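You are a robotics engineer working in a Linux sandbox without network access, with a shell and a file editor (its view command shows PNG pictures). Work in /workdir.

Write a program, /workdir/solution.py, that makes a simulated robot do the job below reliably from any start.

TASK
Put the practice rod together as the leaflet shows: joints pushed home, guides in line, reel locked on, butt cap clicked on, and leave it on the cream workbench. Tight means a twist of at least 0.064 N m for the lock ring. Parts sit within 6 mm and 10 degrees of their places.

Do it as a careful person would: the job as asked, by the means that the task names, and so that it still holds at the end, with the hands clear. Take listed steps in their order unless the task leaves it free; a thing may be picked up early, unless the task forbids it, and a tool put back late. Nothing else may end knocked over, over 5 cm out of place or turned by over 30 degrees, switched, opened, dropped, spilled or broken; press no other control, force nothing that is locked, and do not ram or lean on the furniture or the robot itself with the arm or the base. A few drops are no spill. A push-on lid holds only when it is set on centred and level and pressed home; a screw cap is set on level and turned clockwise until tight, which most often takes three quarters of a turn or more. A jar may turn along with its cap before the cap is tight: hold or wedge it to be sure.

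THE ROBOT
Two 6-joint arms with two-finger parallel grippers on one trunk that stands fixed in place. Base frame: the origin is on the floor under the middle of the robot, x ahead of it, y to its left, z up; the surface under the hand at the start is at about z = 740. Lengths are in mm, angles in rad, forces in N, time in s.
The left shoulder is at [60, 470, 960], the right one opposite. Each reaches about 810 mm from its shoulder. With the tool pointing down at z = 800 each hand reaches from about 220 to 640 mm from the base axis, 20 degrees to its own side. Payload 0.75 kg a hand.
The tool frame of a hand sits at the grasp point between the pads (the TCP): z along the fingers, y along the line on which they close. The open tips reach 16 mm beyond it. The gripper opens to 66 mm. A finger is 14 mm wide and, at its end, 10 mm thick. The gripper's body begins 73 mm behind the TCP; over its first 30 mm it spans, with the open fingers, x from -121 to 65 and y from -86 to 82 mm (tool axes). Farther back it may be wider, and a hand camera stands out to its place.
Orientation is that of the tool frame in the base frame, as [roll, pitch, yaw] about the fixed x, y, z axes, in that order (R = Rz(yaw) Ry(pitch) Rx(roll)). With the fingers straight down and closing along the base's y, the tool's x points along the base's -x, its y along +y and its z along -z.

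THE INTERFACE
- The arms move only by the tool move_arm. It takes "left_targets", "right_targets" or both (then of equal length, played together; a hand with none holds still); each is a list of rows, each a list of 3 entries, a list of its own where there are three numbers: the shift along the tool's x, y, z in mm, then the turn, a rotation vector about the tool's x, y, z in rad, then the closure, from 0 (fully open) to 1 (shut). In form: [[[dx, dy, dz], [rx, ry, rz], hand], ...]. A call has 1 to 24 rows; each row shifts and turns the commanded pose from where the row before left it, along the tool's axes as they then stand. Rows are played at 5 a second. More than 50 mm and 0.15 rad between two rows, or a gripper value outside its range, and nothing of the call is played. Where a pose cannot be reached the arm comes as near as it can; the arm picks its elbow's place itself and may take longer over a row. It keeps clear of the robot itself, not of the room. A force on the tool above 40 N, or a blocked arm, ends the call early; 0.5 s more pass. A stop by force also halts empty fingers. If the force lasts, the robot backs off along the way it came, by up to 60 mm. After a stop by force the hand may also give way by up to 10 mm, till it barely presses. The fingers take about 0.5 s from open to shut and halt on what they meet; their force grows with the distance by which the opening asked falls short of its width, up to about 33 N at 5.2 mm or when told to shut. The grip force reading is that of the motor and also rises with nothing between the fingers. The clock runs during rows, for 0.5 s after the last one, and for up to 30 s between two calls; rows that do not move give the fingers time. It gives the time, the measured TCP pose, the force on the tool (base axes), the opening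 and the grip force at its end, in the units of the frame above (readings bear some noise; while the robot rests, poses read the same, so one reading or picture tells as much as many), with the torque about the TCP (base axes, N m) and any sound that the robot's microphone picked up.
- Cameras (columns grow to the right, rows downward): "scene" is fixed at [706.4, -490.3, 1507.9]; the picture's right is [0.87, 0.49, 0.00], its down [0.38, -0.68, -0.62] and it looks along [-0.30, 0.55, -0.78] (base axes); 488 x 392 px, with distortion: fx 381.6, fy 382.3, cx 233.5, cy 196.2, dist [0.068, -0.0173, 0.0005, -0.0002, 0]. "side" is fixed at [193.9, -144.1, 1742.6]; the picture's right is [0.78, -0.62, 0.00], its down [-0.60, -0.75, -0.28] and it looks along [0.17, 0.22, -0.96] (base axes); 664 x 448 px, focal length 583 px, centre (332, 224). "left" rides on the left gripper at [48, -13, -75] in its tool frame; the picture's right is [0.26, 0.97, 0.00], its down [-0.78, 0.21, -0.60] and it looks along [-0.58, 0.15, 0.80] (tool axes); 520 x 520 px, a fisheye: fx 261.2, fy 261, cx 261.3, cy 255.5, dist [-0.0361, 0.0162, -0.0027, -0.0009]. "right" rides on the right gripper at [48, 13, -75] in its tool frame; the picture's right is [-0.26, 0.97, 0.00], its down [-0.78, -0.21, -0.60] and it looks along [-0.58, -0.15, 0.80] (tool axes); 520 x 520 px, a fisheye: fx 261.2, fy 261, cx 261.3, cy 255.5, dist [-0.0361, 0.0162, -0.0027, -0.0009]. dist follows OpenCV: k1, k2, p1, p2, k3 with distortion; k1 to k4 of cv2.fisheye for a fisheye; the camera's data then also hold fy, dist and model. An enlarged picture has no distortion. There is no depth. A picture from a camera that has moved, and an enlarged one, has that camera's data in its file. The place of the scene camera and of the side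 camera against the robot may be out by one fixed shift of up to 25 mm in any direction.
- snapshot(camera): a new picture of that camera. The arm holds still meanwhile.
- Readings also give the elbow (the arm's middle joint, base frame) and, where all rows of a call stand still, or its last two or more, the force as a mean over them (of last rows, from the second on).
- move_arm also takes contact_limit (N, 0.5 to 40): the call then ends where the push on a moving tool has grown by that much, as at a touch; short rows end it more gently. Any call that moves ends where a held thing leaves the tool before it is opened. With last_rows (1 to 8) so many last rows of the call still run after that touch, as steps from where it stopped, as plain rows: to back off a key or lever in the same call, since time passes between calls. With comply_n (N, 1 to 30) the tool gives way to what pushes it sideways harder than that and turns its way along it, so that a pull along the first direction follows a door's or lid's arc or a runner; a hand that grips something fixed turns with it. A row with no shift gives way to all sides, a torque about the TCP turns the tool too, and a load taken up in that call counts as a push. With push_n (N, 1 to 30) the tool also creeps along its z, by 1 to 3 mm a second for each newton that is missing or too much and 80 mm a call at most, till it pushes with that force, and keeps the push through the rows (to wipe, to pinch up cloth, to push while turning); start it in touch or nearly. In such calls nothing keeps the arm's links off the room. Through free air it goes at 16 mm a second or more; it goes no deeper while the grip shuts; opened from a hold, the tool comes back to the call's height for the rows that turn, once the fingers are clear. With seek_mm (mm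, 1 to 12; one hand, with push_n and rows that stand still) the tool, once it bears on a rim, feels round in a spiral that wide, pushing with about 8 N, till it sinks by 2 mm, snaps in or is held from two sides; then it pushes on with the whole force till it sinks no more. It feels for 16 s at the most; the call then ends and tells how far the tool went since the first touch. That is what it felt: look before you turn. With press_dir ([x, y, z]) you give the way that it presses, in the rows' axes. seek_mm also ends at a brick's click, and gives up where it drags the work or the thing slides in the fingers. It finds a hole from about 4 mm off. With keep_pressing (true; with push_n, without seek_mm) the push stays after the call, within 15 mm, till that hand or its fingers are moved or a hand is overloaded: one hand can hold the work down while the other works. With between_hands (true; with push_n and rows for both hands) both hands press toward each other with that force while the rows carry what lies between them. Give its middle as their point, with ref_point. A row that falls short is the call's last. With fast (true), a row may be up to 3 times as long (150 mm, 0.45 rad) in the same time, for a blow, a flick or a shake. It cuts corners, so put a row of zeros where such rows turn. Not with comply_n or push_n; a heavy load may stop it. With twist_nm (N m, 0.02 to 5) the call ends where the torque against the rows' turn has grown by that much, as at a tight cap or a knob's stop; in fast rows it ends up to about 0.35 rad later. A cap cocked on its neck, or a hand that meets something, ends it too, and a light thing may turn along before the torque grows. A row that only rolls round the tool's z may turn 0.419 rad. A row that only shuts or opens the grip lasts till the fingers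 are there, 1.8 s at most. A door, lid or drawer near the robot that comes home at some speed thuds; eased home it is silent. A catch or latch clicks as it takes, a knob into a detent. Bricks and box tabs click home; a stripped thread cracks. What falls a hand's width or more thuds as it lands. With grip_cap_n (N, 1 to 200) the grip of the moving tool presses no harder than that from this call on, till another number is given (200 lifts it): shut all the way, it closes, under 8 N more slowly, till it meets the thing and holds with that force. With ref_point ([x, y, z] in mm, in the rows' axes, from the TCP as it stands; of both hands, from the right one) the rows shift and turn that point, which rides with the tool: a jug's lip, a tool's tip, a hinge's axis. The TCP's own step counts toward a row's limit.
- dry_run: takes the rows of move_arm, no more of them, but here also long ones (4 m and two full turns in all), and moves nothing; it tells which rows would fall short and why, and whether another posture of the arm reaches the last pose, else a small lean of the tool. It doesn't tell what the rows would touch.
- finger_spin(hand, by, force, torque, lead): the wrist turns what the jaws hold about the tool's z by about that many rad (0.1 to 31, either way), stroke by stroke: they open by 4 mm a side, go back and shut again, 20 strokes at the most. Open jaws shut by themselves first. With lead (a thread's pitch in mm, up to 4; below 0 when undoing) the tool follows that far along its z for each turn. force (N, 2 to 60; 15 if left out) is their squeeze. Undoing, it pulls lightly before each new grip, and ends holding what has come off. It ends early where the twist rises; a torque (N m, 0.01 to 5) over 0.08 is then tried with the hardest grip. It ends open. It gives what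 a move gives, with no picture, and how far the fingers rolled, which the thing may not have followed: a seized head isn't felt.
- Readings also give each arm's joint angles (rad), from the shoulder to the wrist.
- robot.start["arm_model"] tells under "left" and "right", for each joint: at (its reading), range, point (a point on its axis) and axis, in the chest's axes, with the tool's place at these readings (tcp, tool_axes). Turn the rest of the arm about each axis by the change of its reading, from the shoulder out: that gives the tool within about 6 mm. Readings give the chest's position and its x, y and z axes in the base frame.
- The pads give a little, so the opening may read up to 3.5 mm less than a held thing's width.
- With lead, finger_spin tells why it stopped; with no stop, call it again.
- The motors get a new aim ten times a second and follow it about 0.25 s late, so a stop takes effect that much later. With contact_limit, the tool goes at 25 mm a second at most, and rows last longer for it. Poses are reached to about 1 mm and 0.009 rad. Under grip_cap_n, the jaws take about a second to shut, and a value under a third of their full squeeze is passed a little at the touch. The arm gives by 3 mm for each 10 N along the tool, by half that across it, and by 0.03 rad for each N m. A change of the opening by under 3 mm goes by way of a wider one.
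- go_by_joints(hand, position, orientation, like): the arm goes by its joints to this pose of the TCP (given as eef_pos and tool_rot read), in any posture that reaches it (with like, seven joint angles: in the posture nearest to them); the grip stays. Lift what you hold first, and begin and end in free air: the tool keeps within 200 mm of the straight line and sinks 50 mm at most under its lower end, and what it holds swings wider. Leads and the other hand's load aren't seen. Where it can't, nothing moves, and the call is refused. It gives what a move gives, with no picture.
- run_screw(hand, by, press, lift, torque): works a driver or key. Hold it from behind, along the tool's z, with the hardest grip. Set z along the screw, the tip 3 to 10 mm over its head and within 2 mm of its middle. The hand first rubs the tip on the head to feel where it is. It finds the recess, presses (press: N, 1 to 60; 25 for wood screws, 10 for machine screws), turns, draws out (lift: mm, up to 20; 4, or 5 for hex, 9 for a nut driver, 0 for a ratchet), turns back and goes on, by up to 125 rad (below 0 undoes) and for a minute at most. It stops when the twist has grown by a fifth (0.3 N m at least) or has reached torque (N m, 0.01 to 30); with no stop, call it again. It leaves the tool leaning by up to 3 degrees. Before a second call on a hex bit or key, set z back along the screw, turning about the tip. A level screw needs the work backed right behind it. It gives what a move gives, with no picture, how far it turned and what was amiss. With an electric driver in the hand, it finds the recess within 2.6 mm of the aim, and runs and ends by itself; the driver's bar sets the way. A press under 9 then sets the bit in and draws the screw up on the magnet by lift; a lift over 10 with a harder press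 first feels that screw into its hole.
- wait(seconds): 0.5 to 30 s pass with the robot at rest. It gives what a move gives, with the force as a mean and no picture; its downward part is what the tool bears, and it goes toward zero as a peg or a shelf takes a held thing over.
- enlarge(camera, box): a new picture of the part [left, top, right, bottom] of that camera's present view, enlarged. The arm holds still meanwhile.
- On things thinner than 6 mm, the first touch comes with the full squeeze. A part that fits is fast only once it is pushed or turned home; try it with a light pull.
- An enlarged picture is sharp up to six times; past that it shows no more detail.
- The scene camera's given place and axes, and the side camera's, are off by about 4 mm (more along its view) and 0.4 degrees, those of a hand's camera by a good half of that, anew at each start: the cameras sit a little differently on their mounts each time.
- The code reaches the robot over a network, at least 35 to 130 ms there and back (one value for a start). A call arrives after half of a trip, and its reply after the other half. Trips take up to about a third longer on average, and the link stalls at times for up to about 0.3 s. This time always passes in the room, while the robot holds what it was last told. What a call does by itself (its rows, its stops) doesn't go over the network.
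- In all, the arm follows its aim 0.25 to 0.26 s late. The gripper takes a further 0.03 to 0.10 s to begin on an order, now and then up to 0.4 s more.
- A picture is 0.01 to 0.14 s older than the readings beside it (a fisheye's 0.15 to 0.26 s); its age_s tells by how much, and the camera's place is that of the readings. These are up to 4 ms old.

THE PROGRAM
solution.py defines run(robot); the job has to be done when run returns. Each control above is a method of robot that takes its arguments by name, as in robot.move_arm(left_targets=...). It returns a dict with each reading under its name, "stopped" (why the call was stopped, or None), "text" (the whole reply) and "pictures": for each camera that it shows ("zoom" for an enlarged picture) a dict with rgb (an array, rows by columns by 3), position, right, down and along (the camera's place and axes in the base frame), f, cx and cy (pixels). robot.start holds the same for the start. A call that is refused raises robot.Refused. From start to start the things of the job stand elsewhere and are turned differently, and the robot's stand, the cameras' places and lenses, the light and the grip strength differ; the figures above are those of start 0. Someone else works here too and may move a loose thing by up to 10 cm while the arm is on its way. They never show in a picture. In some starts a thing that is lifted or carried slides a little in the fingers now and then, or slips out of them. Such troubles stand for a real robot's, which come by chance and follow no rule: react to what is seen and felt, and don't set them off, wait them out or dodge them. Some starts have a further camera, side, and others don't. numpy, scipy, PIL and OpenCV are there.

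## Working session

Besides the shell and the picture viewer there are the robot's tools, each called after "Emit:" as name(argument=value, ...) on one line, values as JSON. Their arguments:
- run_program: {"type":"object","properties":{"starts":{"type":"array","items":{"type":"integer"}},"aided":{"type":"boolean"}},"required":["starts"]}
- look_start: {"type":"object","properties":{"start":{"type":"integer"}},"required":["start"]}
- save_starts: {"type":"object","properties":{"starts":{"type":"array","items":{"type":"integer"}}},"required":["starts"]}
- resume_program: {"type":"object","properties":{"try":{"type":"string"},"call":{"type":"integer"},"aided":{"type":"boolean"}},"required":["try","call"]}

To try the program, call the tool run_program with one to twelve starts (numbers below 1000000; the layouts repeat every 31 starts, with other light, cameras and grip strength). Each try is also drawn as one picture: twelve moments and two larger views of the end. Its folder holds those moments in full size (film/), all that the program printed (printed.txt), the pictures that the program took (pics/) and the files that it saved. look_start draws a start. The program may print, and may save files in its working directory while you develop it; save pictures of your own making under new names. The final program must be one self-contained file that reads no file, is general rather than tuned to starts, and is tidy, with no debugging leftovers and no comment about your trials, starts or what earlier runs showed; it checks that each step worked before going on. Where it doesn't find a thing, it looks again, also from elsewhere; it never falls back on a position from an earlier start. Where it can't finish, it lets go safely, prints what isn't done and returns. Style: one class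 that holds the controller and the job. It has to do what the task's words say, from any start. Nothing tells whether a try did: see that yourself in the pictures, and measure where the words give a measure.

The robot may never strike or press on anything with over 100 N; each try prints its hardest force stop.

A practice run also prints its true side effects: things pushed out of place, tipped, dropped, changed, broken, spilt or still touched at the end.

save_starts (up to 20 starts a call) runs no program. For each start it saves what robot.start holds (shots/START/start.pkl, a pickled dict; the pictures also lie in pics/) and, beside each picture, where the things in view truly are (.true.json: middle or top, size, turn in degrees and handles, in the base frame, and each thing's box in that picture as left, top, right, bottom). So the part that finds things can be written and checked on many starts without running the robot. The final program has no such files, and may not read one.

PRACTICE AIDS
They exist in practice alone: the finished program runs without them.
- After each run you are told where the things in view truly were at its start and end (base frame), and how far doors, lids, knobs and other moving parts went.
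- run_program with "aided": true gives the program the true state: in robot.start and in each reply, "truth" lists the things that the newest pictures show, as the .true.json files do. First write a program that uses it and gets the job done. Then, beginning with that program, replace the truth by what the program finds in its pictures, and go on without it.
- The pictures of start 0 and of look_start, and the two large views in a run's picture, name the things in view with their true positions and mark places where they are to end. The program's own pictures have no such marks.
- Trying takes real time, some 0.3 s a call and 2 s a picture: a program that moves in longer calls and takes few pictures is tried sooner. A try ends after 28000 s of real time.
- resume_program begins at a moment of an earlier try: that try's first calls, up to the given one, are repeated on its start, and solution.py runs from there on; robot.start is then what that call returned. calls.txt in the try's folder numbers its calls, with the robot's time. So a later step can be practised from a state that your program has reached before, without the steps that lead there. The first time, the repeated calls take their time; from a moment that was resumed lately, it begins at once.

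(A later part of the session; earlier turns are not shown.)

```bash
cd /workdir; awk '$1+0>758 && $1+0<812' runs/044_start82/log.txt | grep -E "before|off|hold|resid" | cut -c1-150; echo; awk '$1+0>1099 && $1+0<1380' runs/044_start82/log.txt | grep -E "reel \[|relate|BLOCK|SOUND|stage" | cut -c1-130 | head -70
```

```text
 761.7     residual right [ 1.37  1.37 -5.85  0.24  1.66 -0.62]
 764.6     off [  0.84  -0.16 -32.45]
 767.3     before closing [66.84  1.47  2.68] g 92.95
 771.3 [145] hold left white 0.85 0.21 63 at [155.23   1.99  -2.81] off [ 0.51  1.51 -3.06] dir [ 0.99 -0.01  0.16] g -170.79 w 6.70
 775.9     residual right [ 5.04  4.1  -0.89  0.38  0.12 -0.54]
 784.0     residual right [ 1.13 -0.16 -7.56 -0.13  1.11 -0.6 ]
 786.6     off [  0.57  -0.57 -28.33]
 789.5     before closing [67.77  1.7  -2.27] g -1.66
 794.0 [150] hold left white 0.85 0.22 64 at [155.2    2.    -2.17] off [ 0.36  1.64 -2.43] dir [ 0.99 -0.01  0.14] g -171.29 w 6.70
 798.4     residual right [ 3.38  1.82  1.25  0.2  -0.2  -0.28]
 806.2     residual right [-0.84  0.15 -6.06 -0.08  1.16 -0.34]
 809.3     off [  1.35  -0.81 -26.63]

1099.9  PICK right reel [445.28 -17.03 758.43] cost 0.00 z [ 0.  0. -1.]
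1123.6  stage 1.72 [ 0.12  1.06 -0.18  0.19  0.38 -0.09 -0.28] [-0.45  0.58  1.39 -1.36  1.49  2.01] [ 0.81  0.68  1.71 -1.14 -1.0
1146.1  relate [0.87 0.84 0.8  0.93] [323, 571, 184, 314] [0.73 0.86 0.85]
1146.1     reel [18.97  2.21  8.33  0.97 -0.08  1.37] toe [18.97  1.46  8.28]
1155.6  relate [0.92 0.85 0.74 0.92] [345, 571, 394, 319] [0.79 0.85 0.85 0.84 0.85 0.83 0.83]
1155.6     reel [ 8.77 -0.89  1.   -0.67  0.35 -0.74] toe [ 8.78 -0.49  1.18]
1170.2  relate [0.93 0.86 0.76 0.95] [346, 567, 390, 316] [0.87 0.87 0.87 0.86 0.86 0.85 0.85]
1170.2     reel [12.89 -0.14  0.13  0.19  0.17 -0.66] toe [12.89  0.22  0.22]
1186.3  relate [0.93 0.85 0.79 0.95] [345, 566, 392, 315] [0.88 0.88 0.88]
1186.3     reel [10.73  2.45  2.37  0.04 -0.59 -0.5 ] toe [10.73  2.72  2.05]
1196.2  relate [0.94 0.83 0.76 0.96] [345, 564, 393, 319] [0.87 0.84 0.83 0.82 0.82 0.81 0.81]
1196.2     reel [10.56  0.22  0.74 -0.09 -0.12  0.04] toe [10.56  0.2   0.67]
1214.6  relate [0.93 0.85 0.77 0.95] [344, 569, 399, 318] [0.72 0.87 0.87]
1214.6     reel [8.34 1.02 1.93 0.28 0.21 0.25] toe [8.34 0.88 2.04]
1223.7  relate [0.93 0.86 0.75 0.96] [343, 571, 390, 328] [0.87 0.87 0.87 0.86 0.86 0.85 0.85]
1223.7     reel [4.28 0.79 0.07 0.25 0.03 0.55] toe [4.28 0.49 0.08]
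1236.5  relate [0.94 0.87 0.74 0.95] [343, 569, 391, 328] [0.87 0.87 0.87 0.86 0.87 0.85 0.85]
1236.5     reel [ 4.41  0.24  0.21  0.61 -0.4   0.39] toe [ 4.41  0.03 -0.01]
1250.4  relate [0.94 0.86 0.74 0.96] [342, 568, 411, 330] [0.77 0.87 0.87 0.86 0.86 0.85 0.85]
1250.4     reel [ 4.37 -0.29  0.3   0.79 -0.63  0.23] toe [ 4.37 -0.41 -0.04]
1265.1  relate [0.94 0.86 0.77 0.96] [342, 570, 393, 329] [0.87 0.88 0.88 0.87 0.87 0.86 0.86]
1265.1     reel [ 4.24 -0.4   0.81  0.64 -1.38  0.48] toe [ 4.25 -0.65  0.06]
1281.1  relate [0.94 0.86 0.77 0.96] [341, 570, 403, 330] [0.87 0.88 0.88 0.87 0.87 0.86 0.86]
1281.1     reel [ 4.11 -1.13  0.85  0.65 -1.43  0.59] toe [ 4.12 -1.45  0.06]
1295.4  relate [0.93 0.87 0.73 0.95] [340, 570, 399, 329] [0.87 0.87 0.87 0.86 0.86 0.85 0.85]
1295.4     reel [ 4.16 -1.54  1.12  0.73 -2.02  0.85] toe [ 4.19 -2.    0.02]
1306.6  relate [0.93 0.86 0.77 0.95] [340, 570, 398, 328] [0.84 0.87 0.87 0.87 0.87 0.85 0.85]
1306.6     reel [ 4.07 -1.95  1.29  0.78 -2.26  0.98] toe [ 4.09 -2.48  0.05]
1316.5  relate [0.94 0.86 0.77 0.95] [339, 570, 402, 336] [0.88 0.88 0.88]
1316.5     reel [ 4.03 -2.28  1.54  0.81 -2.57  1.32] toe [ 4.07 -2.99  0.14]
1322.2  REEL BLOCKED
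1325.3  relate [0.88 0.87 0.71 0.97] [320, 571, 179, 301] [0.81 0.85 0.85 0.84 0.84 0.83 0.83]
1325.3     reel [20.26  2.69  1.65 -0.01 -1.2   0.33] toe [20.27  2.51  0.99]
1336.4  relate [0.92 0.86 0.7  0.96] [338, 570, 393, 322] [0.86 0.81 0.8  0.8  0.8  0.79 0.78]
1336.4     reel [ 5.91  0.86  0.46 -0.33  0.46  0.96] toe [5.92 0.34 0.71]
1348.4  relate [0.93 0.84 0.77 0.95] [341, 570, 400, 319] [0.83 0.87 0.87]
1348.4     reel [ 8.17  1.99  2.02  0.33 -0.24 -0.42] toe [8.17 2.22 1.89]
1354.4  relate [0.92 0.85 0.76 0.96] [338, 571, 392, 326] [0.87 0.86 0.87 0.85 0.86 0.84 0.84]
1354.4     reel [ 4.19  3.22  0.28  0.43 -0.59  0.63] toe [ 4.19  2.87 -0.04]
1364.6  relate [0.92 0.84 0.74 0.96] [338, 570, 391, 327] [0.87 0.86 0.86 0.85 0.85 0.84 0.84]
1364.6     reel [ 4.21  2.37  0.55  0.58 -1.04  0.71] toe [ 4.22  1.98 -0.02]
1375.0  SOUND snap ['heard: snap']
```

```bash
cd /workdir; grep -h -B1 -E "out of reach" runs/044_start*/texts.txt runs/043_start*/texts.txt | grep "out of reach" | cut -c1-420 | head -8; grep -h -B3 "fell short" runs/044_start*/log.txt | cut -c1-170
```

```text
532 move_arm {} clock: 1142.4 | left hand out of reach, approached as far as the arm can: row 20 (row 20: the arm can't take that pose from this posture; short by 6.0 mm and 0.07 rad) | left joints allow a turn about the tool's z of: [1.222, -5.934]
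947 move_arm {} clock: 1995.3 | right hand out of reach, approached as far as the arm can: row 1 (row 1: the arm can't take that pose from this posture; short by 26.0 mm and 0.122 rad) | right joints allow a turn about the tool's z of: [5.236, -4.014]
415 move_arm {} clock: 828.0 | left hand out of reach, approached as far as the arm can: row 9 (row 9: the arm can't take that pose from this posture; short by 10.0 mm and 0.07 rad) | left joints allow a turn about the tool's z of: [6.283, -5.934] | stops so far: 2, the hardest at 40 N
901 move_arm {} clock: 1936.0 | left hand out of reach, approached as far as the arm can: row 14 (row 14: the arm can't take that pose from this posture; short by 10.0 mm and 0.087 rad) | left joints allow a turn about the tool's z of: [5.934, -6.109] | stops so far: 2, the hardest at 40 N
541 move_arm {} clock: 1189.5 | right hand out of reach, approached as far as the arm can: row 15 (row 15: the arm can't take that pose from this posture; short by 11.0 mm and 0.087 rad) | right joints allow a turn about the tool's z of: [5.236, -3.665] | stops so far: 4, the hardest at 49 N
769 move_arm {} clock: 1653.9 | left hand out of reach, approached as far as the arm can: row 23 (row 23: the arm can't take that pose from this posture; short by 23.0 mm and 0.07 rad) | left joints allow a turn about the tool's z of: [5.76, -6.283] | stops so far: 5, the hardest at 49 N
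192 move_arm {} clock: 415.8 | left hand out of reach, approached as far as the arm can: row 11 (row 11: the arm can't take that pose from this posture; short by 4.0 mm and 0.052 rad) | left joints allow a turn about the tool's z of: [5.411, -4.014]
456 move_arm {} clock: 996.2 | right hand out of reach, approached as far as the arm can: row 23 (row 23: the arm can't take that pose from this posture; short by 6.0 mm and 0.122 rad) | right joints allow a turn about the tool's z of: [3.316, -6.109]
1135.7     residual right [ 1.08 -0.84 -2.94 -0.3   0.05 -0.4 ]
1135.7  travel left 3 [172. 114.  43. 124.]
1143.8  anchored left [  3.21 -10.41 -17.09  72.11   7.22 -77.51]
1143.8  SETBACK 1 an arm fell short play < move < travel < approach < face_end
--
1978.7  free place (165, array([367., 326., 756.]), array([0.07, 1.  ])) 120
1978.7  travel right 2 [ 32.  90. 475.  43.]
1996.5  anchored right [  2.08  -3.66   0.21  20.    -0.95 -16.05]
1996.5  SETBACK 16 an arm fell short play < move < travel < park < put_down
--
 816.4  stage 12.57 [-0.96  0.27  2.67 -1.18 -0.6   0.64  0.96] [-0.73  0.12  1.47  1.96 -0.79 -2.05] [0.83 0.7  1.71 2.43 1.55 0.79]
 816.4  travel left 3 [118.  57. 268.  53.]
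 828.9  anchored left [  0.43  -4.94  -4.42  16.95  -3.45 -14.58]
 828.9  SETBACK 3 an arm fell short play < move < travel < approach < join
--
1930.6     residual right [ 0.66 -0.95  2.86  0.11 -0.14 -0.1 ]
1930.6  travel left 3 [66. 53. 54. 89.]
1936.9  anchored left [  2.04 -20.05  -8.32 -13.4   -0.79  14.03]
1936.9  SETBACK 9 an arm fell short play < move < travel < approach < face_end
```

```bash
cd /workdir; ls; wc -l src/*.py; cat dev/mk.sh; cat dev/sub.py
```

```text
bak
dev
pics
runs
shots
solution.py
src
start0
v
    87 src/a_geom.py
   169 src/b_parts.py
   380 src/c_vis.py
   173 src/d_arm.py
   311 src/e_ctrl.py
   162 src/f_see.py
   378 src/g_job.py
   196 src/h_fit.py
   101 src/i_plan.py
  1957 total
#!/bin/bash
cd /workdir; cat src/[a-m]_*.py dev/dbg.py > solution.py
[ -n "$1" ] && cat $(for f in ${1//,/ }; do echo dev/$f; done) >> solution.py; python3 -c "import ast;ast.parse(open('/workdir/solution.py').read())"
def sub(f,a,b,n=1):
    f='/workdir/'+f; s=open(f).read()
    if a not in s: print('NOT FOUND',f,a[:70]); return
    open(f,'w').write(s.replace(a,b,n))
def cut(f,a,b,new):
    """replace from the start of a up to the start of b (b=None: end)"""
    f='/workdir/'+f; s=open(f).read()
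    try: i=s.index(a); j=len(s) if b is None else s.index(b,i+1)
    except ValueError: print('NOT FOUND',f,a[:50],'..',b and b[:50]); open('/tmp/lost.txt','a').write(new); return
    open(f,'w').write(s[:i]+new+s[j:])
```

```bash
cd /workdir; cat src/a_geom.py src/b_parts.py src/e_ctrl.py
```

```text
"""Puts the practice rod together with two arms, guided by the hand cameras."""
from contextlib import suppress
from functools import lru_cache, partial
from itertools import product
from types import SimpleNamespace as Bag

import cv2
import numpy as np
from numpy.linalg import inv
from scipy.optimize import least_squares
from scipy.sparse.csgraph import dijkstra
from scipy.spatial import ConvexHull
from scipy.spatial.distance import cdist
from scipy.spatial.transform import Rotation

X, Y, Z = np.eye(3)
DEG = np.pi / 180


# ---------------------------------------------------------------- geometry

def rot(v):
    return Rotation.from_rotvec(v).as_matrix()


def turn(axis, a):
    c, s, R = np.cos(a), np.sin(a), np.eye(3)
    i, k = (axis + 1) % 3, (axis + 2) % 3
    R[i, i], R[i, k], R[k, i], R[k, k] = c, -s, s, c
    return R


def rotvec(R):
    return Rotation.from_matrix(R).as_rotvec()


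def norm(v):
    return np.linalg.norm(v, axis=-1)


def unit(v):
    v = np.asarray(v, float)
    return v / (norm(v)[..., None] + 1e-12)


def pose(R=np.eye(3), p=(0, 0, 0)):
    T = np.eye(4)
    T[:3, :3], T[:3, 3] = R, p
    return T


def shift(*p):
    return pose(p=np.ravel(p))


def spin(v, about=(0, 0, 0)):
    """The turn by rotation vector v about a point."""
    R = rot(v)
    return pose(R, about - R @ about)


def at(T, P):
    return np.asarray(P, float) @ T[:3, :3].T + T[:3, 3]


def axes_xz(x, z):
    """Axes with x as given and z as near to the given z as can be."""
    y = unit(np.cross(z, x))
    return np.column_stack([unit(x), y, np.cross(unit(x), y)])


def heading(a):
    return np.array([np.cos(a), np.sin(a), 0.0])


def wrap(a):
    return (a + np.pi) % (2 * np.pi) - np.pi


def aside(a, other, least):
    """The angle nearest to a that is at least so far from the other one."""
    return other + np.pi + np.clip(wrap(a - other - np.pi), least - np.pi, np.pi - least)


def level(T, height):
    """A pose brought to a height, with its x in the plane and its z up."""
    return pose(turn(2, np.arctan2(T[1, 0], T[0, 0])), (*T[:2, 3], height))


# --------------------------------------------------------------- the parts

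# Ranges of log(R/G), log(B/G) and log(brightest channel).
COLOURS = {
    'red': ((0.85, 9), (-0.45, 0.6), (4.4, 9)),
    'yellow': ((-0.05, 0.38), (-9, -0.85), (4.3, 9)),
    'green': ((-9, -0.2), (-9, -0.2), (3.6, 9)),
    'blue': ((-9, -0.1), (0.33, 9), (3.8, 9)),
    'white': ((-0.1, 0.25), (-0.42, 0.1), (4.8, 9)),
    'brown': ((0.42, 1.0), (-0.62, 0.0), (3.3, 5.15)),
    'grey': ((-0.05, 0.3), (-0.4, 0.1), (3.7, 4.95)),
    'cork': ((0.2, 0.45), (-0.7, -0.33), (4.6, 9)),
    'teal': ((-9, -0.08), (-0.1, 0.33), (3.0, 9)),
    'black': ((-0.3, 0.45), (-0.5, 0.3), (0, 4.45)),
}


def lathe(parts, rims=(), T=np.eye(4), bore=0):
    """A solid turned about x, from parts (s0, s1, r0, r1, colour) and rims (s, r) that show as lines."""
    return Bag(kind='lathe', parts=parts, rims=rims, T=T, bore=bore,
               s=np.ravel([p[:2] for p in parts]), r=np.ravel([p[2:4] for p in parts]))


def wire(points, gauge):
    return Bag(kind='wire', points=np.array(points, float), gauge=gauge)


def hull(corners, colour=None):
    corners = np.array(corners, float)
    h = ConvexHull(corners)
    edges = [(*corners[np.intersect1d(h.simplices[i], h.simplices[j])], h.equations[[i, j]])
             for i in range(len(h.simplices)) for j in h.neighbors[i]
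             if i < j and h.equations[i, :3] @ h.equations[j, :3] < 0.9999]
    return Bag(kind='hull', planes=h.equations, edges=edges, corners=corners, colour=colour)


def box(xs, ys, zs, colour=None):
    return hull([(x, y, z) for x in xs for y in ys for z in zs], colour)


def placed(shape, T):
    """A copy of a shape, moved by T."""
    return [lathe(s.parts, s.rims, T @ s.T, s.bore) if s.kind == 'lathe' else
            wire(at(T, s.points), s.gauge) if s.kind == 'wire' else hull(at(T, s.corners), s.colour) for s in shape]


def fingers(width):
    """Both fingers in the tool's frame."""
    corners = [(5.4, -0.2, 16.4), (5, 2.6, 16.4), (32, 6.6, -56), (32, 7, -90), (32, 52, -90), (32, 50, -56), (24, 42, -42)]
    return [hull([(3.3 + k * x, side * (width / 2 + y), z) for x, y, z in corners for k in (-1, 1)], 'black')
            for side in (-1, 1)]


def finger_outline(width):
    """The fingers' edges that stand out against the room in the hand camera's picture."""
    corners = np.array([(-22.8, 5.6, -45), (-1.84, 0, 16.2), (8.44, 0, 16.2), (7.97, 2.4, 16.2), (13.5, 12.7, -10)])
    line = np.vstack([np.linspace(a, b, n, endpoint=False) for a, b, n in zip(corners, corners[1:], (20, 8, 1, 12))])
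    return [wire((line + Y * width / 2) * [1, side, 1], 0) for side in (-1, 1)]


# A rod part's frame: origin at its thin end, x toward the butt, z toward the guides.
# Radii of spigot, blank (thin and thick end) and ferrule; places and height of the guides.
SECTIONS = {
    'red': Bag(spigot=1.0, blank=(1.3, 2.0), ferrule=3.65, guides=(60, 126), height=7.0),
    'yellow': Bag(spigot=1.85, blank=(1.9, 2.7), ferrule=4.2, guides=(60, 126), height=8.3),
    'green': Bag(spigot=2.4, blank=(2.5, 3.3), ferrule=4.7, guides=(100,), height=9.6),
    'blue': Bag(spigot=2.9, blank=(3.0, 3.75), ferrule=5.2, guides=(100,), height=13.5),
    'white': Bag(spigot=3.45, blank=(3.5, 4.2), ferrule=5.8, guides=(100,), height=15.0),
}
SPIGOT, LENGTH, BUTT, DOT = 24.0, 200.0, 277.0, 1.22
PITCH = LENGTH - SPIGOT


def blank_radius(name, s):
    if name == 'butt':
        return 3.8 + 0.01 * (s - SPIGOT)
    k = SECTIONS[name]
    return float(np.interp(s, (SPIGOT, 150, 176.5), (*k.blank, k.ferrule)))


def section(name):
    k = SECTIONS[name]
    start = 13 if name == 'red' else SPIGOT
    parts = [(0, 1.3, k.spigot - 0.8, k.spigot, None), (1.3, start, k.spigot, k.spigot, None if name == 'red' else 'grey')]
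    rims = [(0, k.spigot - 0.8), (start, k.spigot), (176.5, k.ferrule), (LENGTH, k.ferrule)]
    cuts = [start, *[g + d for g in k.guides for d in (-18.7, -7.5, 7.5, 17.5)], 150, 176.5]
    for i, (a, b) in enumerate(zip(cuts, cuts[1:])):
        wrapped = i % 2 and b < 150
        parts.append((a, b, *[blank_radius(name, s) + 0.2 * wrapped for s in (a, b)], name if wrapped else 'brown'))
    parts.append((176.5, LENGTH, k.ferrule, k.ferrule, name))
    shape, a = [lathe(parts, rims)], np.linspace(-np.pi, np.pi, 17)
    for g in k.guides:
        snake = k.height < 10
        r = (k.height - (0 if snake else 2.3)) / 2
        z = blank_radius(name, g) + k.height - r + r * np.cos(a)
        shape.append(wire(np.column_stack([g + snake * 2.1 * a, r * np.sin(a), z]), 0.3 if snake else 0.7))
    return shape


def butt():
    cork = [(56, 7.4), (65, 8.9), (90, 11.1), (110, 12.2), (130, 12.4), (155, 11.7), (166, 11.8), (180, 12.7)]
    front = lathe([(0, 1.5, 2.9, 3.78, None), (1.5, 24, 3.78, 3.78, 'grey'), (24, 52, 3.8, 4.1, 'brown'), (52, 56, 5.45, 5.45, None),
                   *[(a, b, ra, rb, 'cork') for (a, ra), (b, rb) in zip(cork, cork[1:])], (180, 185, 10.2, 10.2, None)],
                  [(0, 2.9), (24, 3.8), (52, 4.1), (56, 7.4), (180, 12.7), (185, 10.2)])
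    seat = lathe([(185, 246, 8, 8, 'brown'), (246, 266, 7.9, 7.9, None), (266, 276, 5.9, 5.9, None), (276, 277, 5.9, 4.7, None)],
                 [(246, 8), (266, 7.9), (277, 4.7)])
    return [seat, front, box((180.4, 185), (-8.1, 8.1), (8.1, 11.9)), box((185.3, 189.1), (-8.3, 8.3), (4.3, 12))]


def reel():
    """Origin in the middle of the foot's sole, x along the foot, y toward the handle, z toward the spool."""
    drum = lathe([(-17, -11.6, 19.9, 19.9, None), (-11, 13, 30.35, 30.35, None), (13, 13.8, 27, 27, None), (13.8, 18.9, 30, 30, 'teal')],
                 [(-17, 19.9), (-11.05, 23.1), (-11, 30.35), (13, 30.35), (13.8, 30), (18.9, 30), (18.95, 24), (21.9, 6.1)],
                 pose(axes_xz(Y, Z), HUB))
    foot = [(i * x, k * 5.8, z) for x, z in ((TOE, 0), (TOE, 1), (20, 2.6), (6.4, 3.8)) for i in (-1, 1) for k in (-1, 1)]
    return [drum, hull(foot, 'teal'), box((-6.4, 6.4), (-4.7, 4.7), (3.8, 12.9), 'teal')]


# Ring and cap have their origin in the mouth, with x toward the top.
HUB, TOE = 42.7 * Z, 31.2
SEATED = shift(217.1, 0, 8.2)
THREAD, LOCKED, CAPPED = 250.3, 245.0, 264.3
LEAD, NOTCH, TIGHT = 1.5 / (2 * np.pi), 0.22, 0.075
AROUND = np.array([(x, y, z) for x in (0, 18) for y in (-14, 14) for z in (-14, 14)])
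SHAPES = {**{name: section(name) for name in SECTIONS}, 'butt': butt(), 'reel': reel(),
          'ring': [lathe([(0, 16, 14.2, 14.2, None)], [(0, 14.2), (4.7, 14.2), (16, 14.1), (16.05, 9.6)], bore=8.4)],
          'cap': [lathe([(0, 9, 11, 13.5, 'black'), (9, 16, 13.5, 13.5, 'black'), (16, 20, 13.5, 11, 'black')], [(0, 11), (20, 11)])]}
ORDER, FITTINGS = (*SECTIONS, 'butt'), ('reel', 'ring', 'cap')

# How the sections lie in their rest, whose origin is between the middles of their axes.
BENCH, RESTING = 740.0, 764.0
SLOTS = {name: pose(axes_xz(way * X, guides), (-100 * way, y, 0)) for name, y, way, guides in (
    ('yellow', -68, 1, Y), ('blue', -34, 1, -Z), ('red', 0, 1, -Y), ('white', 34, -1, Y), ('green', 68, -1, -Y))}
SHAPES['rest'] = [solid for name, T in SLOTS.items() for solid in placed(SHAPES[name], T)]


def pattern(name):
    """What a lying thing shows from above: colours, each with its points about the thing's middle."""
    def row(places, aside=(0,)):
        return np.array([(x, y) for x in places for y in aside], float)

    def circle(r, a=np.arange(0, 360, 36)):
        return r * np.column_stack([np.cos(np.multiply(a, DEG)), np.sin(np.multiply(a, DEG))])

    if name in SECTIONS:
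        wraps = [g + d for g in SECTIONS[name].guides for d in (-113, -87)]
        return [(name, row((82, 88, 94))), (name, row(wraps)), ('thing', row(range(-95, 76, 17))), ('brown', row((-66, 50, 60, 68)))]
    if name == 'rest':
        return [(name, at(T, np.outer((183, 193), X))[:, :2]) for name, T in SLOTS.items()] + [
            ('plain', row((-130, 130), (-60, 0, 60))), ('thing', row((-85, 0, 85), (-80, 0, 80)))]
    if name == 'butt':
        return [('brown', row((-106, -96, 58, 72, 86, 100))), ('cork', row(range(-60, 40, 16))), ('thing', row(range(-132, 135, 24))),
                ('plain', row((-125, -110, 115, 130), (-30, 30)))]
    if name == 'reel':
        return [('teal', np.vstack([circle(24), circle(12)])), ('thing', row((-28, -18, 18, 28), (41,))),
                ('plain', circle(50, range(165, 376, 30))), ('plain', row((-50, 50), (41,)))]
    return [('thing', circle(11))] * 3 + [('plain', circle(33, range(a, a + 90, 30))) for a in range(0, 360, 90)]


def lying(name):
    """How high over the bench a thing's pattern is, and the poses that the thing may have in the pattern's frame."""
    if name in ORDER:
        middle = shift(-(BUTT if name == 'butt' else LENGTH) / 2, 0, 0)
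        return 20 if name == 'butt' else 15, [middle @ pose(turn(0, a * DEG)) for a in (90, -90, 0, 180)]
    if name == 'reel':
        return 24, [pose(axes_xz(X, -Y), -7 * Z) @ shift(-HUB)]
    return (RESTING - BENCH, [np.eye(4)]) if name == 'rest' else (10, [pose(axes_xz(Z, X), -10 * Z)])


MOUNT = {'left': pose(rot([-0.5441, -0.4184, 1.2642]), [48, -13, -75.3]),
         'right': pose(rot([-0.4489, -0.582, 1.7593]), [48, 13, -75.3])}
DOWN = axes_xz(-X, -Z)
PARK = {h: pose(DOWN, [300, 380 * SIDE[h], 1020]) for h in HANDS}
STOW = {h: pose(turn(2, 1.3 * SIDE[h]) @ DOWN, [130, 700 * SIDE[h], 1080]) for h in HANDS}
LAYING = posture('right', pose(axes_xz(Y, -Z), [300, -330, 860]))
PICKER = {**dict.fromkeys(SECTIONS, 'left'), **dict.fromkeys(('butt', *FITTINGS), 'right')}


def hold(hand, name, s, roll, play, side):
    """A hand's grip on the rod: by which part, where, from which side give or take `play`, and which way it faces."""
    return Bag(hand=hand, name=name, s=s, roll=roll * DEG, play=play * DEG, side=side)


# While a part is the rod's last: the grip in which the next one is fitted, and a spare grip for the other hand.
HOLDS = {**{name: (hold('right', name, 155, roll, 8, 1), hold('left', name, NEAR_END[name], roll - 180, 25, -1))
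            for name, roll in (('red', 197), ('yellow', 156), ('green', 134), ('blue', 200))},
         'white': (hold('left', 'white', 155, 190, 8, 1), hold('right', 'blue', 60, 197, 8, 1)),
         'butt': (hold('left', 'butt', 135, -45, 15, 1), hold('right', 'butt', 80, 90, 4, -1))}


class Setback(Exception):
    """A step did not work; it may be tried again."""


class RodBuilder:
    """The controller of both arms, and the job."""

    def __init__(self, robot):
        self.robot = robot
        self.joints, self.width, self.clicks = {}, {}, 0
        self.note(robot.start)
        self.aim, self.plan = dict(self.joints), dict(self.joints)
        self.offset = {h: np.zeros(6) for h in HANDS}
        self.lag = {h: np.array([[-3, -24, -9, -3, -3, -3], [3, 10, 6, 3, 3, 3]]) * 1e-3 for h in HANDS}
        self.trend = {h: np.zeros(6) for h in HANDS}
        self.closure = {h: 0.0 for h in HANDS}
        self.mount, self.lens = dict(MOUNT), robot.start['pictures']
        self.room = Bag(edge=200, back=540, left=640, right=-580)
        self.dice = np.random.default_rng(0)
        self.place, self.strays, self.search_near = {}, set(), np.array([450, 220])
        self.held = {h: None for h in HANDS}
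        self.rod, self.fitted, self.twist = ['red'], {}, 0.0
        self.calibrated = self.locked = self.laid_down = False
        self.skew, self.way_out = np.eye(4), None
        self.setback, self.failures, self.start_afresh = None, 0, False

    # ------------------------------------------------------------- moving

    def note(self, reply):
        self.reply = reply
        self.clicks += any(word in reply.get('text', '').partition('heard')[2] for word in ('snap', 'click'))
        for h in HANDS:
            self.joints[h] = np.delete(reply[h + '_joint angles'], 2) * SENSE[h]
            self.width[h] = reply[h + '_width']

    def angles(self, hand):
        return self.joints[hand] + self.offset[hand]

    def tool(self, hand):
        return forward(hand, self.angles(hand))

    def planned(self, hand):
        return forward(hand, self.plan[hand])

    def reach(self, hand, T, bend=None):
        q = posture(hand, T, 0, bend or np.sign(self.plan[hand][4]))
        if q is None:
            raise Setback(f'the {hand} hand cannot reach {T[:3, 3].round()}')
        return q

    def path(self, hand, goal):
        """Joint angles on the way to given joint angles, or on the straight way to a pose."""
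        if goal.ndim == 1:
            return np.linspace(self.plan[hand], goal, 25)
        way = [self.reach(hand, between(self.planned(hand), goal, t)) for t in np.linspace(0, 1, 25)[1:]]
        return np.array([self.plan[hand], *way])

    def rows(self, hand, way):
        """Rows that lead through the joint angles, each joint aimed ahead by what its friction holds it back."""
        rows, (low, high) = [], self.lag[hand]
        for q in way:
            self.trend[hand] = np.clip(self.trend[hand] + (q - self.plan[hand]) / 0.0015, -1, 1)
            aim = q - self.offset[hand] + (high + low + self.trend[hand] * (high - low)) / 2
            d = gap(forward(hand, self.aim[hand]), forward(hand, aim))
            aim = self.aim[hand] + (aim - self.aim[hand]) / max(1, norm(d[:3]) / 47, norm(d[3:]) / 0.143)
            step = inv(forward(hand, self.aim[hand])) @ forward(hand, aim)
            rows.append([step[:3, 3].tolist(), rotvec(step[:3, :3]).tolist(), self.closure[hand]])
            self.aim[hand], self.plan[hand] = aim, q
        return rows

    def anchor(self, hand):
        """Commands the pose in which an arm stands, so that the rows that follow start from a known one."""
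        self.plan[hand], self.trend[hand] = self.angles(hand), np.zeros(6)
        self.aim[hand] = self.joints[hand] + self.lag[hand].mean(0)
        T = forward(hand, self.aim[hand])
        with suppress(self.robot.Refused):
            self.note(self.robot.go_by_joints(hand=hand, position=T[:3, 3].tolist(), like=list(self.reply[hand + '_joint angles']),
                                              orientation=Rotation.from_matrix(T[:3, :3]).as_euler('xyz').tolist()))
            log('anchored', hand, (self.aim[hand] - self.joints[hand]) * 1e3)

    def play(self, ways, rest=1, **options):
        """Leads the hands through joint angles, one set a row, and learns from it how far the joints lag."""
        count = len(next(iter(ways.values()))) + rest
        ways = {h: np.vstack([way] + [way[-1]] * rest) for h, way in ways.items()}
        before = dict(self.joints)
        for i in range(0, count, 24):
            self.note(self.robot.move_arm(**{h + '_targets': self.rows(h, way[i:i + 24]) for h, way in ways.items()}, **options))
            watch(self)
            if self.reply['stopped']:
                for h in HANDS:
                    if h in ways or h in self.reply['stopped']:
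                        self.aim[h], self.plan[h] = self.joints[h], self.angles(h)
                raise Setback(self.reply['stopped'])
            astray = i + 24 >= count and any(abs(self.joints[h] - self.aim[h]).max() > 0.5 for h in ways)
            if astray or 'out of reach' in self.reply['text']:
                for h in ways:
                    self.anchor(h)
                raise Setback('an arm fell short')
        for h in ways:
            for k in np.flatnonzero((abs(self.joints[h] - before[h]) > 0.08) & (abs(self.trend[h]) == 1)):
                side = int(self.trend[h][k] > 0)
                self.lag[h][side, k] += 0.3 * np.clip(self.aim[h][k] - self.joints[h][k] - self.lag[h][side, k], -0.01, 0.01)

    def move(self, goals, step=22, swing=0.1, **options):
        """Moves one or both hands; a row covers about `step` mm and `swing` rad at most."""
        ways = {h: self.path(h, goal) for h, goal in goals.items()}
        count = 2
        for h, way in ways.items():
            poses = [forward(h, q) for q in way]
            d = np.array([gap(a, b) for a, b in zip(poses, poses[1:])])
            count = max(count, 24 * norm(d[:, :3]).max() / step, 24 * norm(d[:, 3:]).max() / swing,
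                        24 * abs(np.diff(way, axis=0)).max() / 0.2)
        pace = np.ones(int(np.ceil(count))) if count < 6 else np.r_[0.3, 0.7, np.ones(int(count) - 1), 0.7, 0.3]
        t = 24 * np.cumsum(pace) / pace.sum()
        self.play({h: np.column_stack([np.interp(t, range(25), c) for c in way.T]) for h, way in ways.items()}, **options)

    def nudge(self, hand, d, **pace):
        self.move({hand: shift(d) @ self.planned(hand)}, **pace)

    def relax(self, *hands):
        """Takes the push out of the arms, where they stand."""
        for h in hands:
            self.plan[h], self.trend[h] = self.angles(h), np.zeros(6)
        self.play({h: [self.plan[h]] for h in hands})

    def grip(self, hand, width, rows=3):
        """Opens or shuts the fingers while the arm stands."""
        self.closure[hand] = float(np.clip(1 - width / 66, 0, 1))
        self.play({hand: [self.plan[hand]]}, rows - 1)

    # ----------------------------------------------------------- planning

    def load(self, hand):
        """Balls that cover what a hand holds, in the tool's frame."""
        part = self.held[hand]
        if not part:
            return ()
        if part.name not in self.rod:
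            return at4(part.H, BULK[part.name])
        k = self.rod.index(part.name)
        B = [at4(shift(PITCH * (i - k), 0, 0), BULK[name]) for i, name in enumerate(self.rod)]
        return at4(part.H, np.vstack(B + [at4(T, BULK[name]) for name, T in self.fitted.items()]))

    def clearance(self, hand, way):
        """For each of these joint angles: the room to the other arm, and to everything else.

        A long rod that is held by a thin section also lacks room where it leans far.
        """
        other, part = OTHER[hand], self.held[hand]
        still = np.vstack(balls(other, self.angles(other), self.width[other], self.load(other)))
        width, carried, room = max(self.width[hand], 66 * (1 - self.closure[hand])), self.load(hand), []
        frail = part and part.name in self.rod and part.name != 'butt' and len(self.rod) > 2
        for q in way:
            body, arm, load = balls(hand, q, width, carried)
            moving = np.vstack([body, arm[:-3], load])
            upright = 200 * (unit(load[0] - load[10])[2] - 0.7) if frail else 1e3
            room.append((apart(moving, still), min(apart(load, arm), room_clearance(moving, self.room), upright)))
        return np.array(room)

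    def route(self, hand, end):
        """Joint angles by which an arm gets through free air to `end`, or None."""
        start = self.plan[hand]
        ends = self.clearance(hand, (start, end))
        if ends[1, 0] < 0:
            return None
        stops, dice = [start, end], self.dice

        def roomy(way):
            need = np.minimum(*[c - 3 + 25 * norm((way - q) * WEIGHT)[:, None] for c, q in zip(ends, (start, end))])
            return (self.clearance(hand, way) >= np.minimum(20, need)).all()

        @lru_cache(None)
        def free(i, k):
            way = np.linspace(stops[i], stops[k], int(norm((stops[k] - stops[i]) * WEIGHT) / 0.08) + 6)
            return all(roomy(way[first::6]) for first in (3, 1, 4, 2, 0, 5))

        if free(0, 1):
            return stops
        for k in range(6000):
            q = start + dice.random() * (end - start) + dice.standard_normal(6) * dice.uniform(0.2, 1.6) / WEIGHT
            if k % 2:
                T = between(forward(hand, start), forward(hand, end), dice.random())
                T = shift(dice.normal(0, 110, 3)) @ spin(dice.normal(0, (0.15, 0.15, 1.2)), T[:3, 3]) @ T
                q = posture(hand, T, 0, np.sign(q[4]))
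            if q is not None and leeway(q).min() > 0.1 and roomy(q[None]):
                stops.append(q)
                if len(stops) > 200:
                    break
        cost = cdist(stops * WEIGHT, stops * WEIGHT) + 0.5
        for _ in range(2000):
            onward, chain = dijkstra(cost, indices=1, return_predecessors=True)[1], [0]
            if onward[0] < 0:
                break
            while chain[-1] != 1:
                chain.append(onward[chain[-1]])
            blocked = next((leg for leg in zip(chain, chain[1:]) if not free(*sorted(leg))), None)
            if blocked is None:
                return [stops[i] for i in chain]
            cost[blocked] = cost[blocked[::-1]] = 0

    def park(self, hand, spots=PARK):
        """Takes a hand out of the way: an empty one to its spot, and a full one to its own side, upright as it is."""
        bend, poses = 1, [spots[hand]]
        if self.held[hand]:
            bend, poses = np.sign(self.plan[hand][4]), []
        poses += [pose(turn(2, a * SIDE[hand]) @ self.planned(hand)[:3, :3], (x, 340 * SIDE[hand], z))
                  for a in (0, 0.6, 1.2) for x, z in ((330, 1020), (420, 1020), (420, 1150))]
        for T in poses:
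            q = posture(hand, T, 0.08, bend)
            if q is not None and self.clearance(hand, [q]).min() > 15:
                return self.travel(hand, q, False)

    def make_way(self, hand, needed):
        """Shifts a hand aside, by as little as frees the room that the balls `needed` take."""
        ways = unit([(x, y * SIDE[hand], z) for x in (0, -1) for y in (1, 0) for z in (0, 1)][:-2] + [Z - X])
        if apart(np.vstack(balls(hand, self.plan[hand], self.width[hand], self.load(hand))), needed) > 30:
            return
        for d in [far * way for far in (50, 100, 160, 230, 320) for way in ways]:
            q = posture(hand, shift(d) @ self.planned(hand), 0.08, np.sign(self.plan[hand][4]))
            if (q is not None and apart(np.vstack(balls(hand, q, self.width[hand], self.load(hand))), needed) > 40
                    and self.clearance(hand, [q]).min() > 15):
                return self.travel(hand, q, False)
        self.park(hand)

    def travel(self, hand, goal, yielding=True):
        """Takes a hand through free air to a pose or to joint angles; the other arm makes way if it has to."""
        end = goal if goal.ndim == 1 else self.reach(hand, goal)
        if yielding:
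            self.make_way(OTHER[hand], np.vstack(balls(hand, end, 66, self.load(hand))))
        route = self.route(hand, end)
        if route is None and yielding:
            log('making way (park) for', hand)
            self.park(OTHER[hand], STOW)
            route = self.route(hand, end)
        if route is None:
            log('NO WAY', self.clearance(hand, (self.plan[hand], end)).ravel())
            keep(self, 'noway', hand, end)
            raise Setback(f'there is no free way for the {hand} hand')
        log('travel', hand, len(route), self.clearance(hand, [route[0], end]).ravel().round())
        for q in route[1:]:
            self.move({hand: q}, step=30, swing=0.08 if len(self.load(hand)) > 15 else 0.12)
        log('   residual', hand, gap(self.tool(hand), self.planned(hand)) * S6)

    def stage(self, scene, centre, toward, then=()):
        """Finds where in the air two hands best work together, and gives each hand's first posture there.

        `scene(u)` gives each hand's poses in the rod's frame, and a cost, for a free number u. The point
        `centre` of the rod comes near the middle of the bench, and its butt end points about along `toward`;
        after a failure, somewhere else is preferred. `then` lists hands with a posture that they have to take next.
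        """
        loads, wish = {h: self.load(h) for h in HANDS}, self.dice.normal(0, min(self.failures, 1.5), 6)

        def strain(hand, way):
            if any(q is None for q in way) or np.ptp(way, axis=0).max() > 1.5:
                return 1e6
            edge = np.min([leeway(q) for q in way], 0) - [0, 0, 0.3, 0, -0.15, 0, 0.1]
            cost = 60 * (np.maximum(0.35 - edge, 0) ** 2).sum()
            for weight, q in [(max(0.2, len(loads[hand]) / 60), self.plan[hand])] + [(1.5, q) for h, q in then if h == hand]:
                d = way[0] - q
                cost += weight * np.hypot(norm(d * WEIGHT), d[3] + d[5])
            return cost

        def trial(z):
            R = axes_xz(toward, -X) @ rot([0, 0.2 * z[3], 0.2 * z[4]]) @ turn(0, z[5] * 2)
            W = pose(R, [410, 0, 980] + z[:3] * [50, 70, 60]) @ shift(-centre, 0, 0)
            (poses, cost), ways = scene(z[6]), {}
            for h in poses:
                ways[h] = min(([posture(h, W @ T, 0.06, bend) for T in poses[h]] for bend in (1, -1)), key=partial(strain, h))
                cost += strain(h, ways[h]) + len(loads[h]) / 8 * (np.cross(W[:3, 0], Z) @ (W @ poses[h][0])[:3, 1]) ** 2
            for k in (0, -1) if cost < 1e6 else ():
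                (body_a, arm_a, load_a), (body_b, arm_b, load_b) = (balls(h, ways[h][k], 20, loads[h]) for h in poses)
                bodies = np.vstack([body_a, body_b, load_a, load_b])
                room = [room_clearance(np.vstack([bodies, arm_a[:-3], arm_b[:-3]]), self.room), apart(arm_a, arm_b),
                        apart(arm_a[1:], np.vstack([body_b, load_a, load_b])),
                        apart(arm_b[1:], np.vstack([body_a, load_a, load_b]))]
                cost += (np.maximum(40 - np.array(room), 0) ** 2).sum() / 150
            cost += 0.25 * norm((z[:6] - wish)[:6 if self.failures else 5]) ** 2
            return Bag(z=z, u=z[6], cost=cost, **{h: way[0] for h, way in ways.items()})

        tried = [trial(z) for z in self.dice.standard_normal((500, 7))]
        for size in (0.4, 0.3, 0.2, 0.12, 0.08):
            tried = sorted(tried, key=lambda t: t.cost)[:5]
            tried += [trial(z) for near in tried for z in near.z + size * self.dice.standard_normal((14, 7))]
        best = min(tried, key=lambda t: t.cost)
        log('stage', best.cost, best.z, best.left, best.right)
        if best.cost > 60:
            raise Setback('there is no room for both hands')
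        return vars(best)
```

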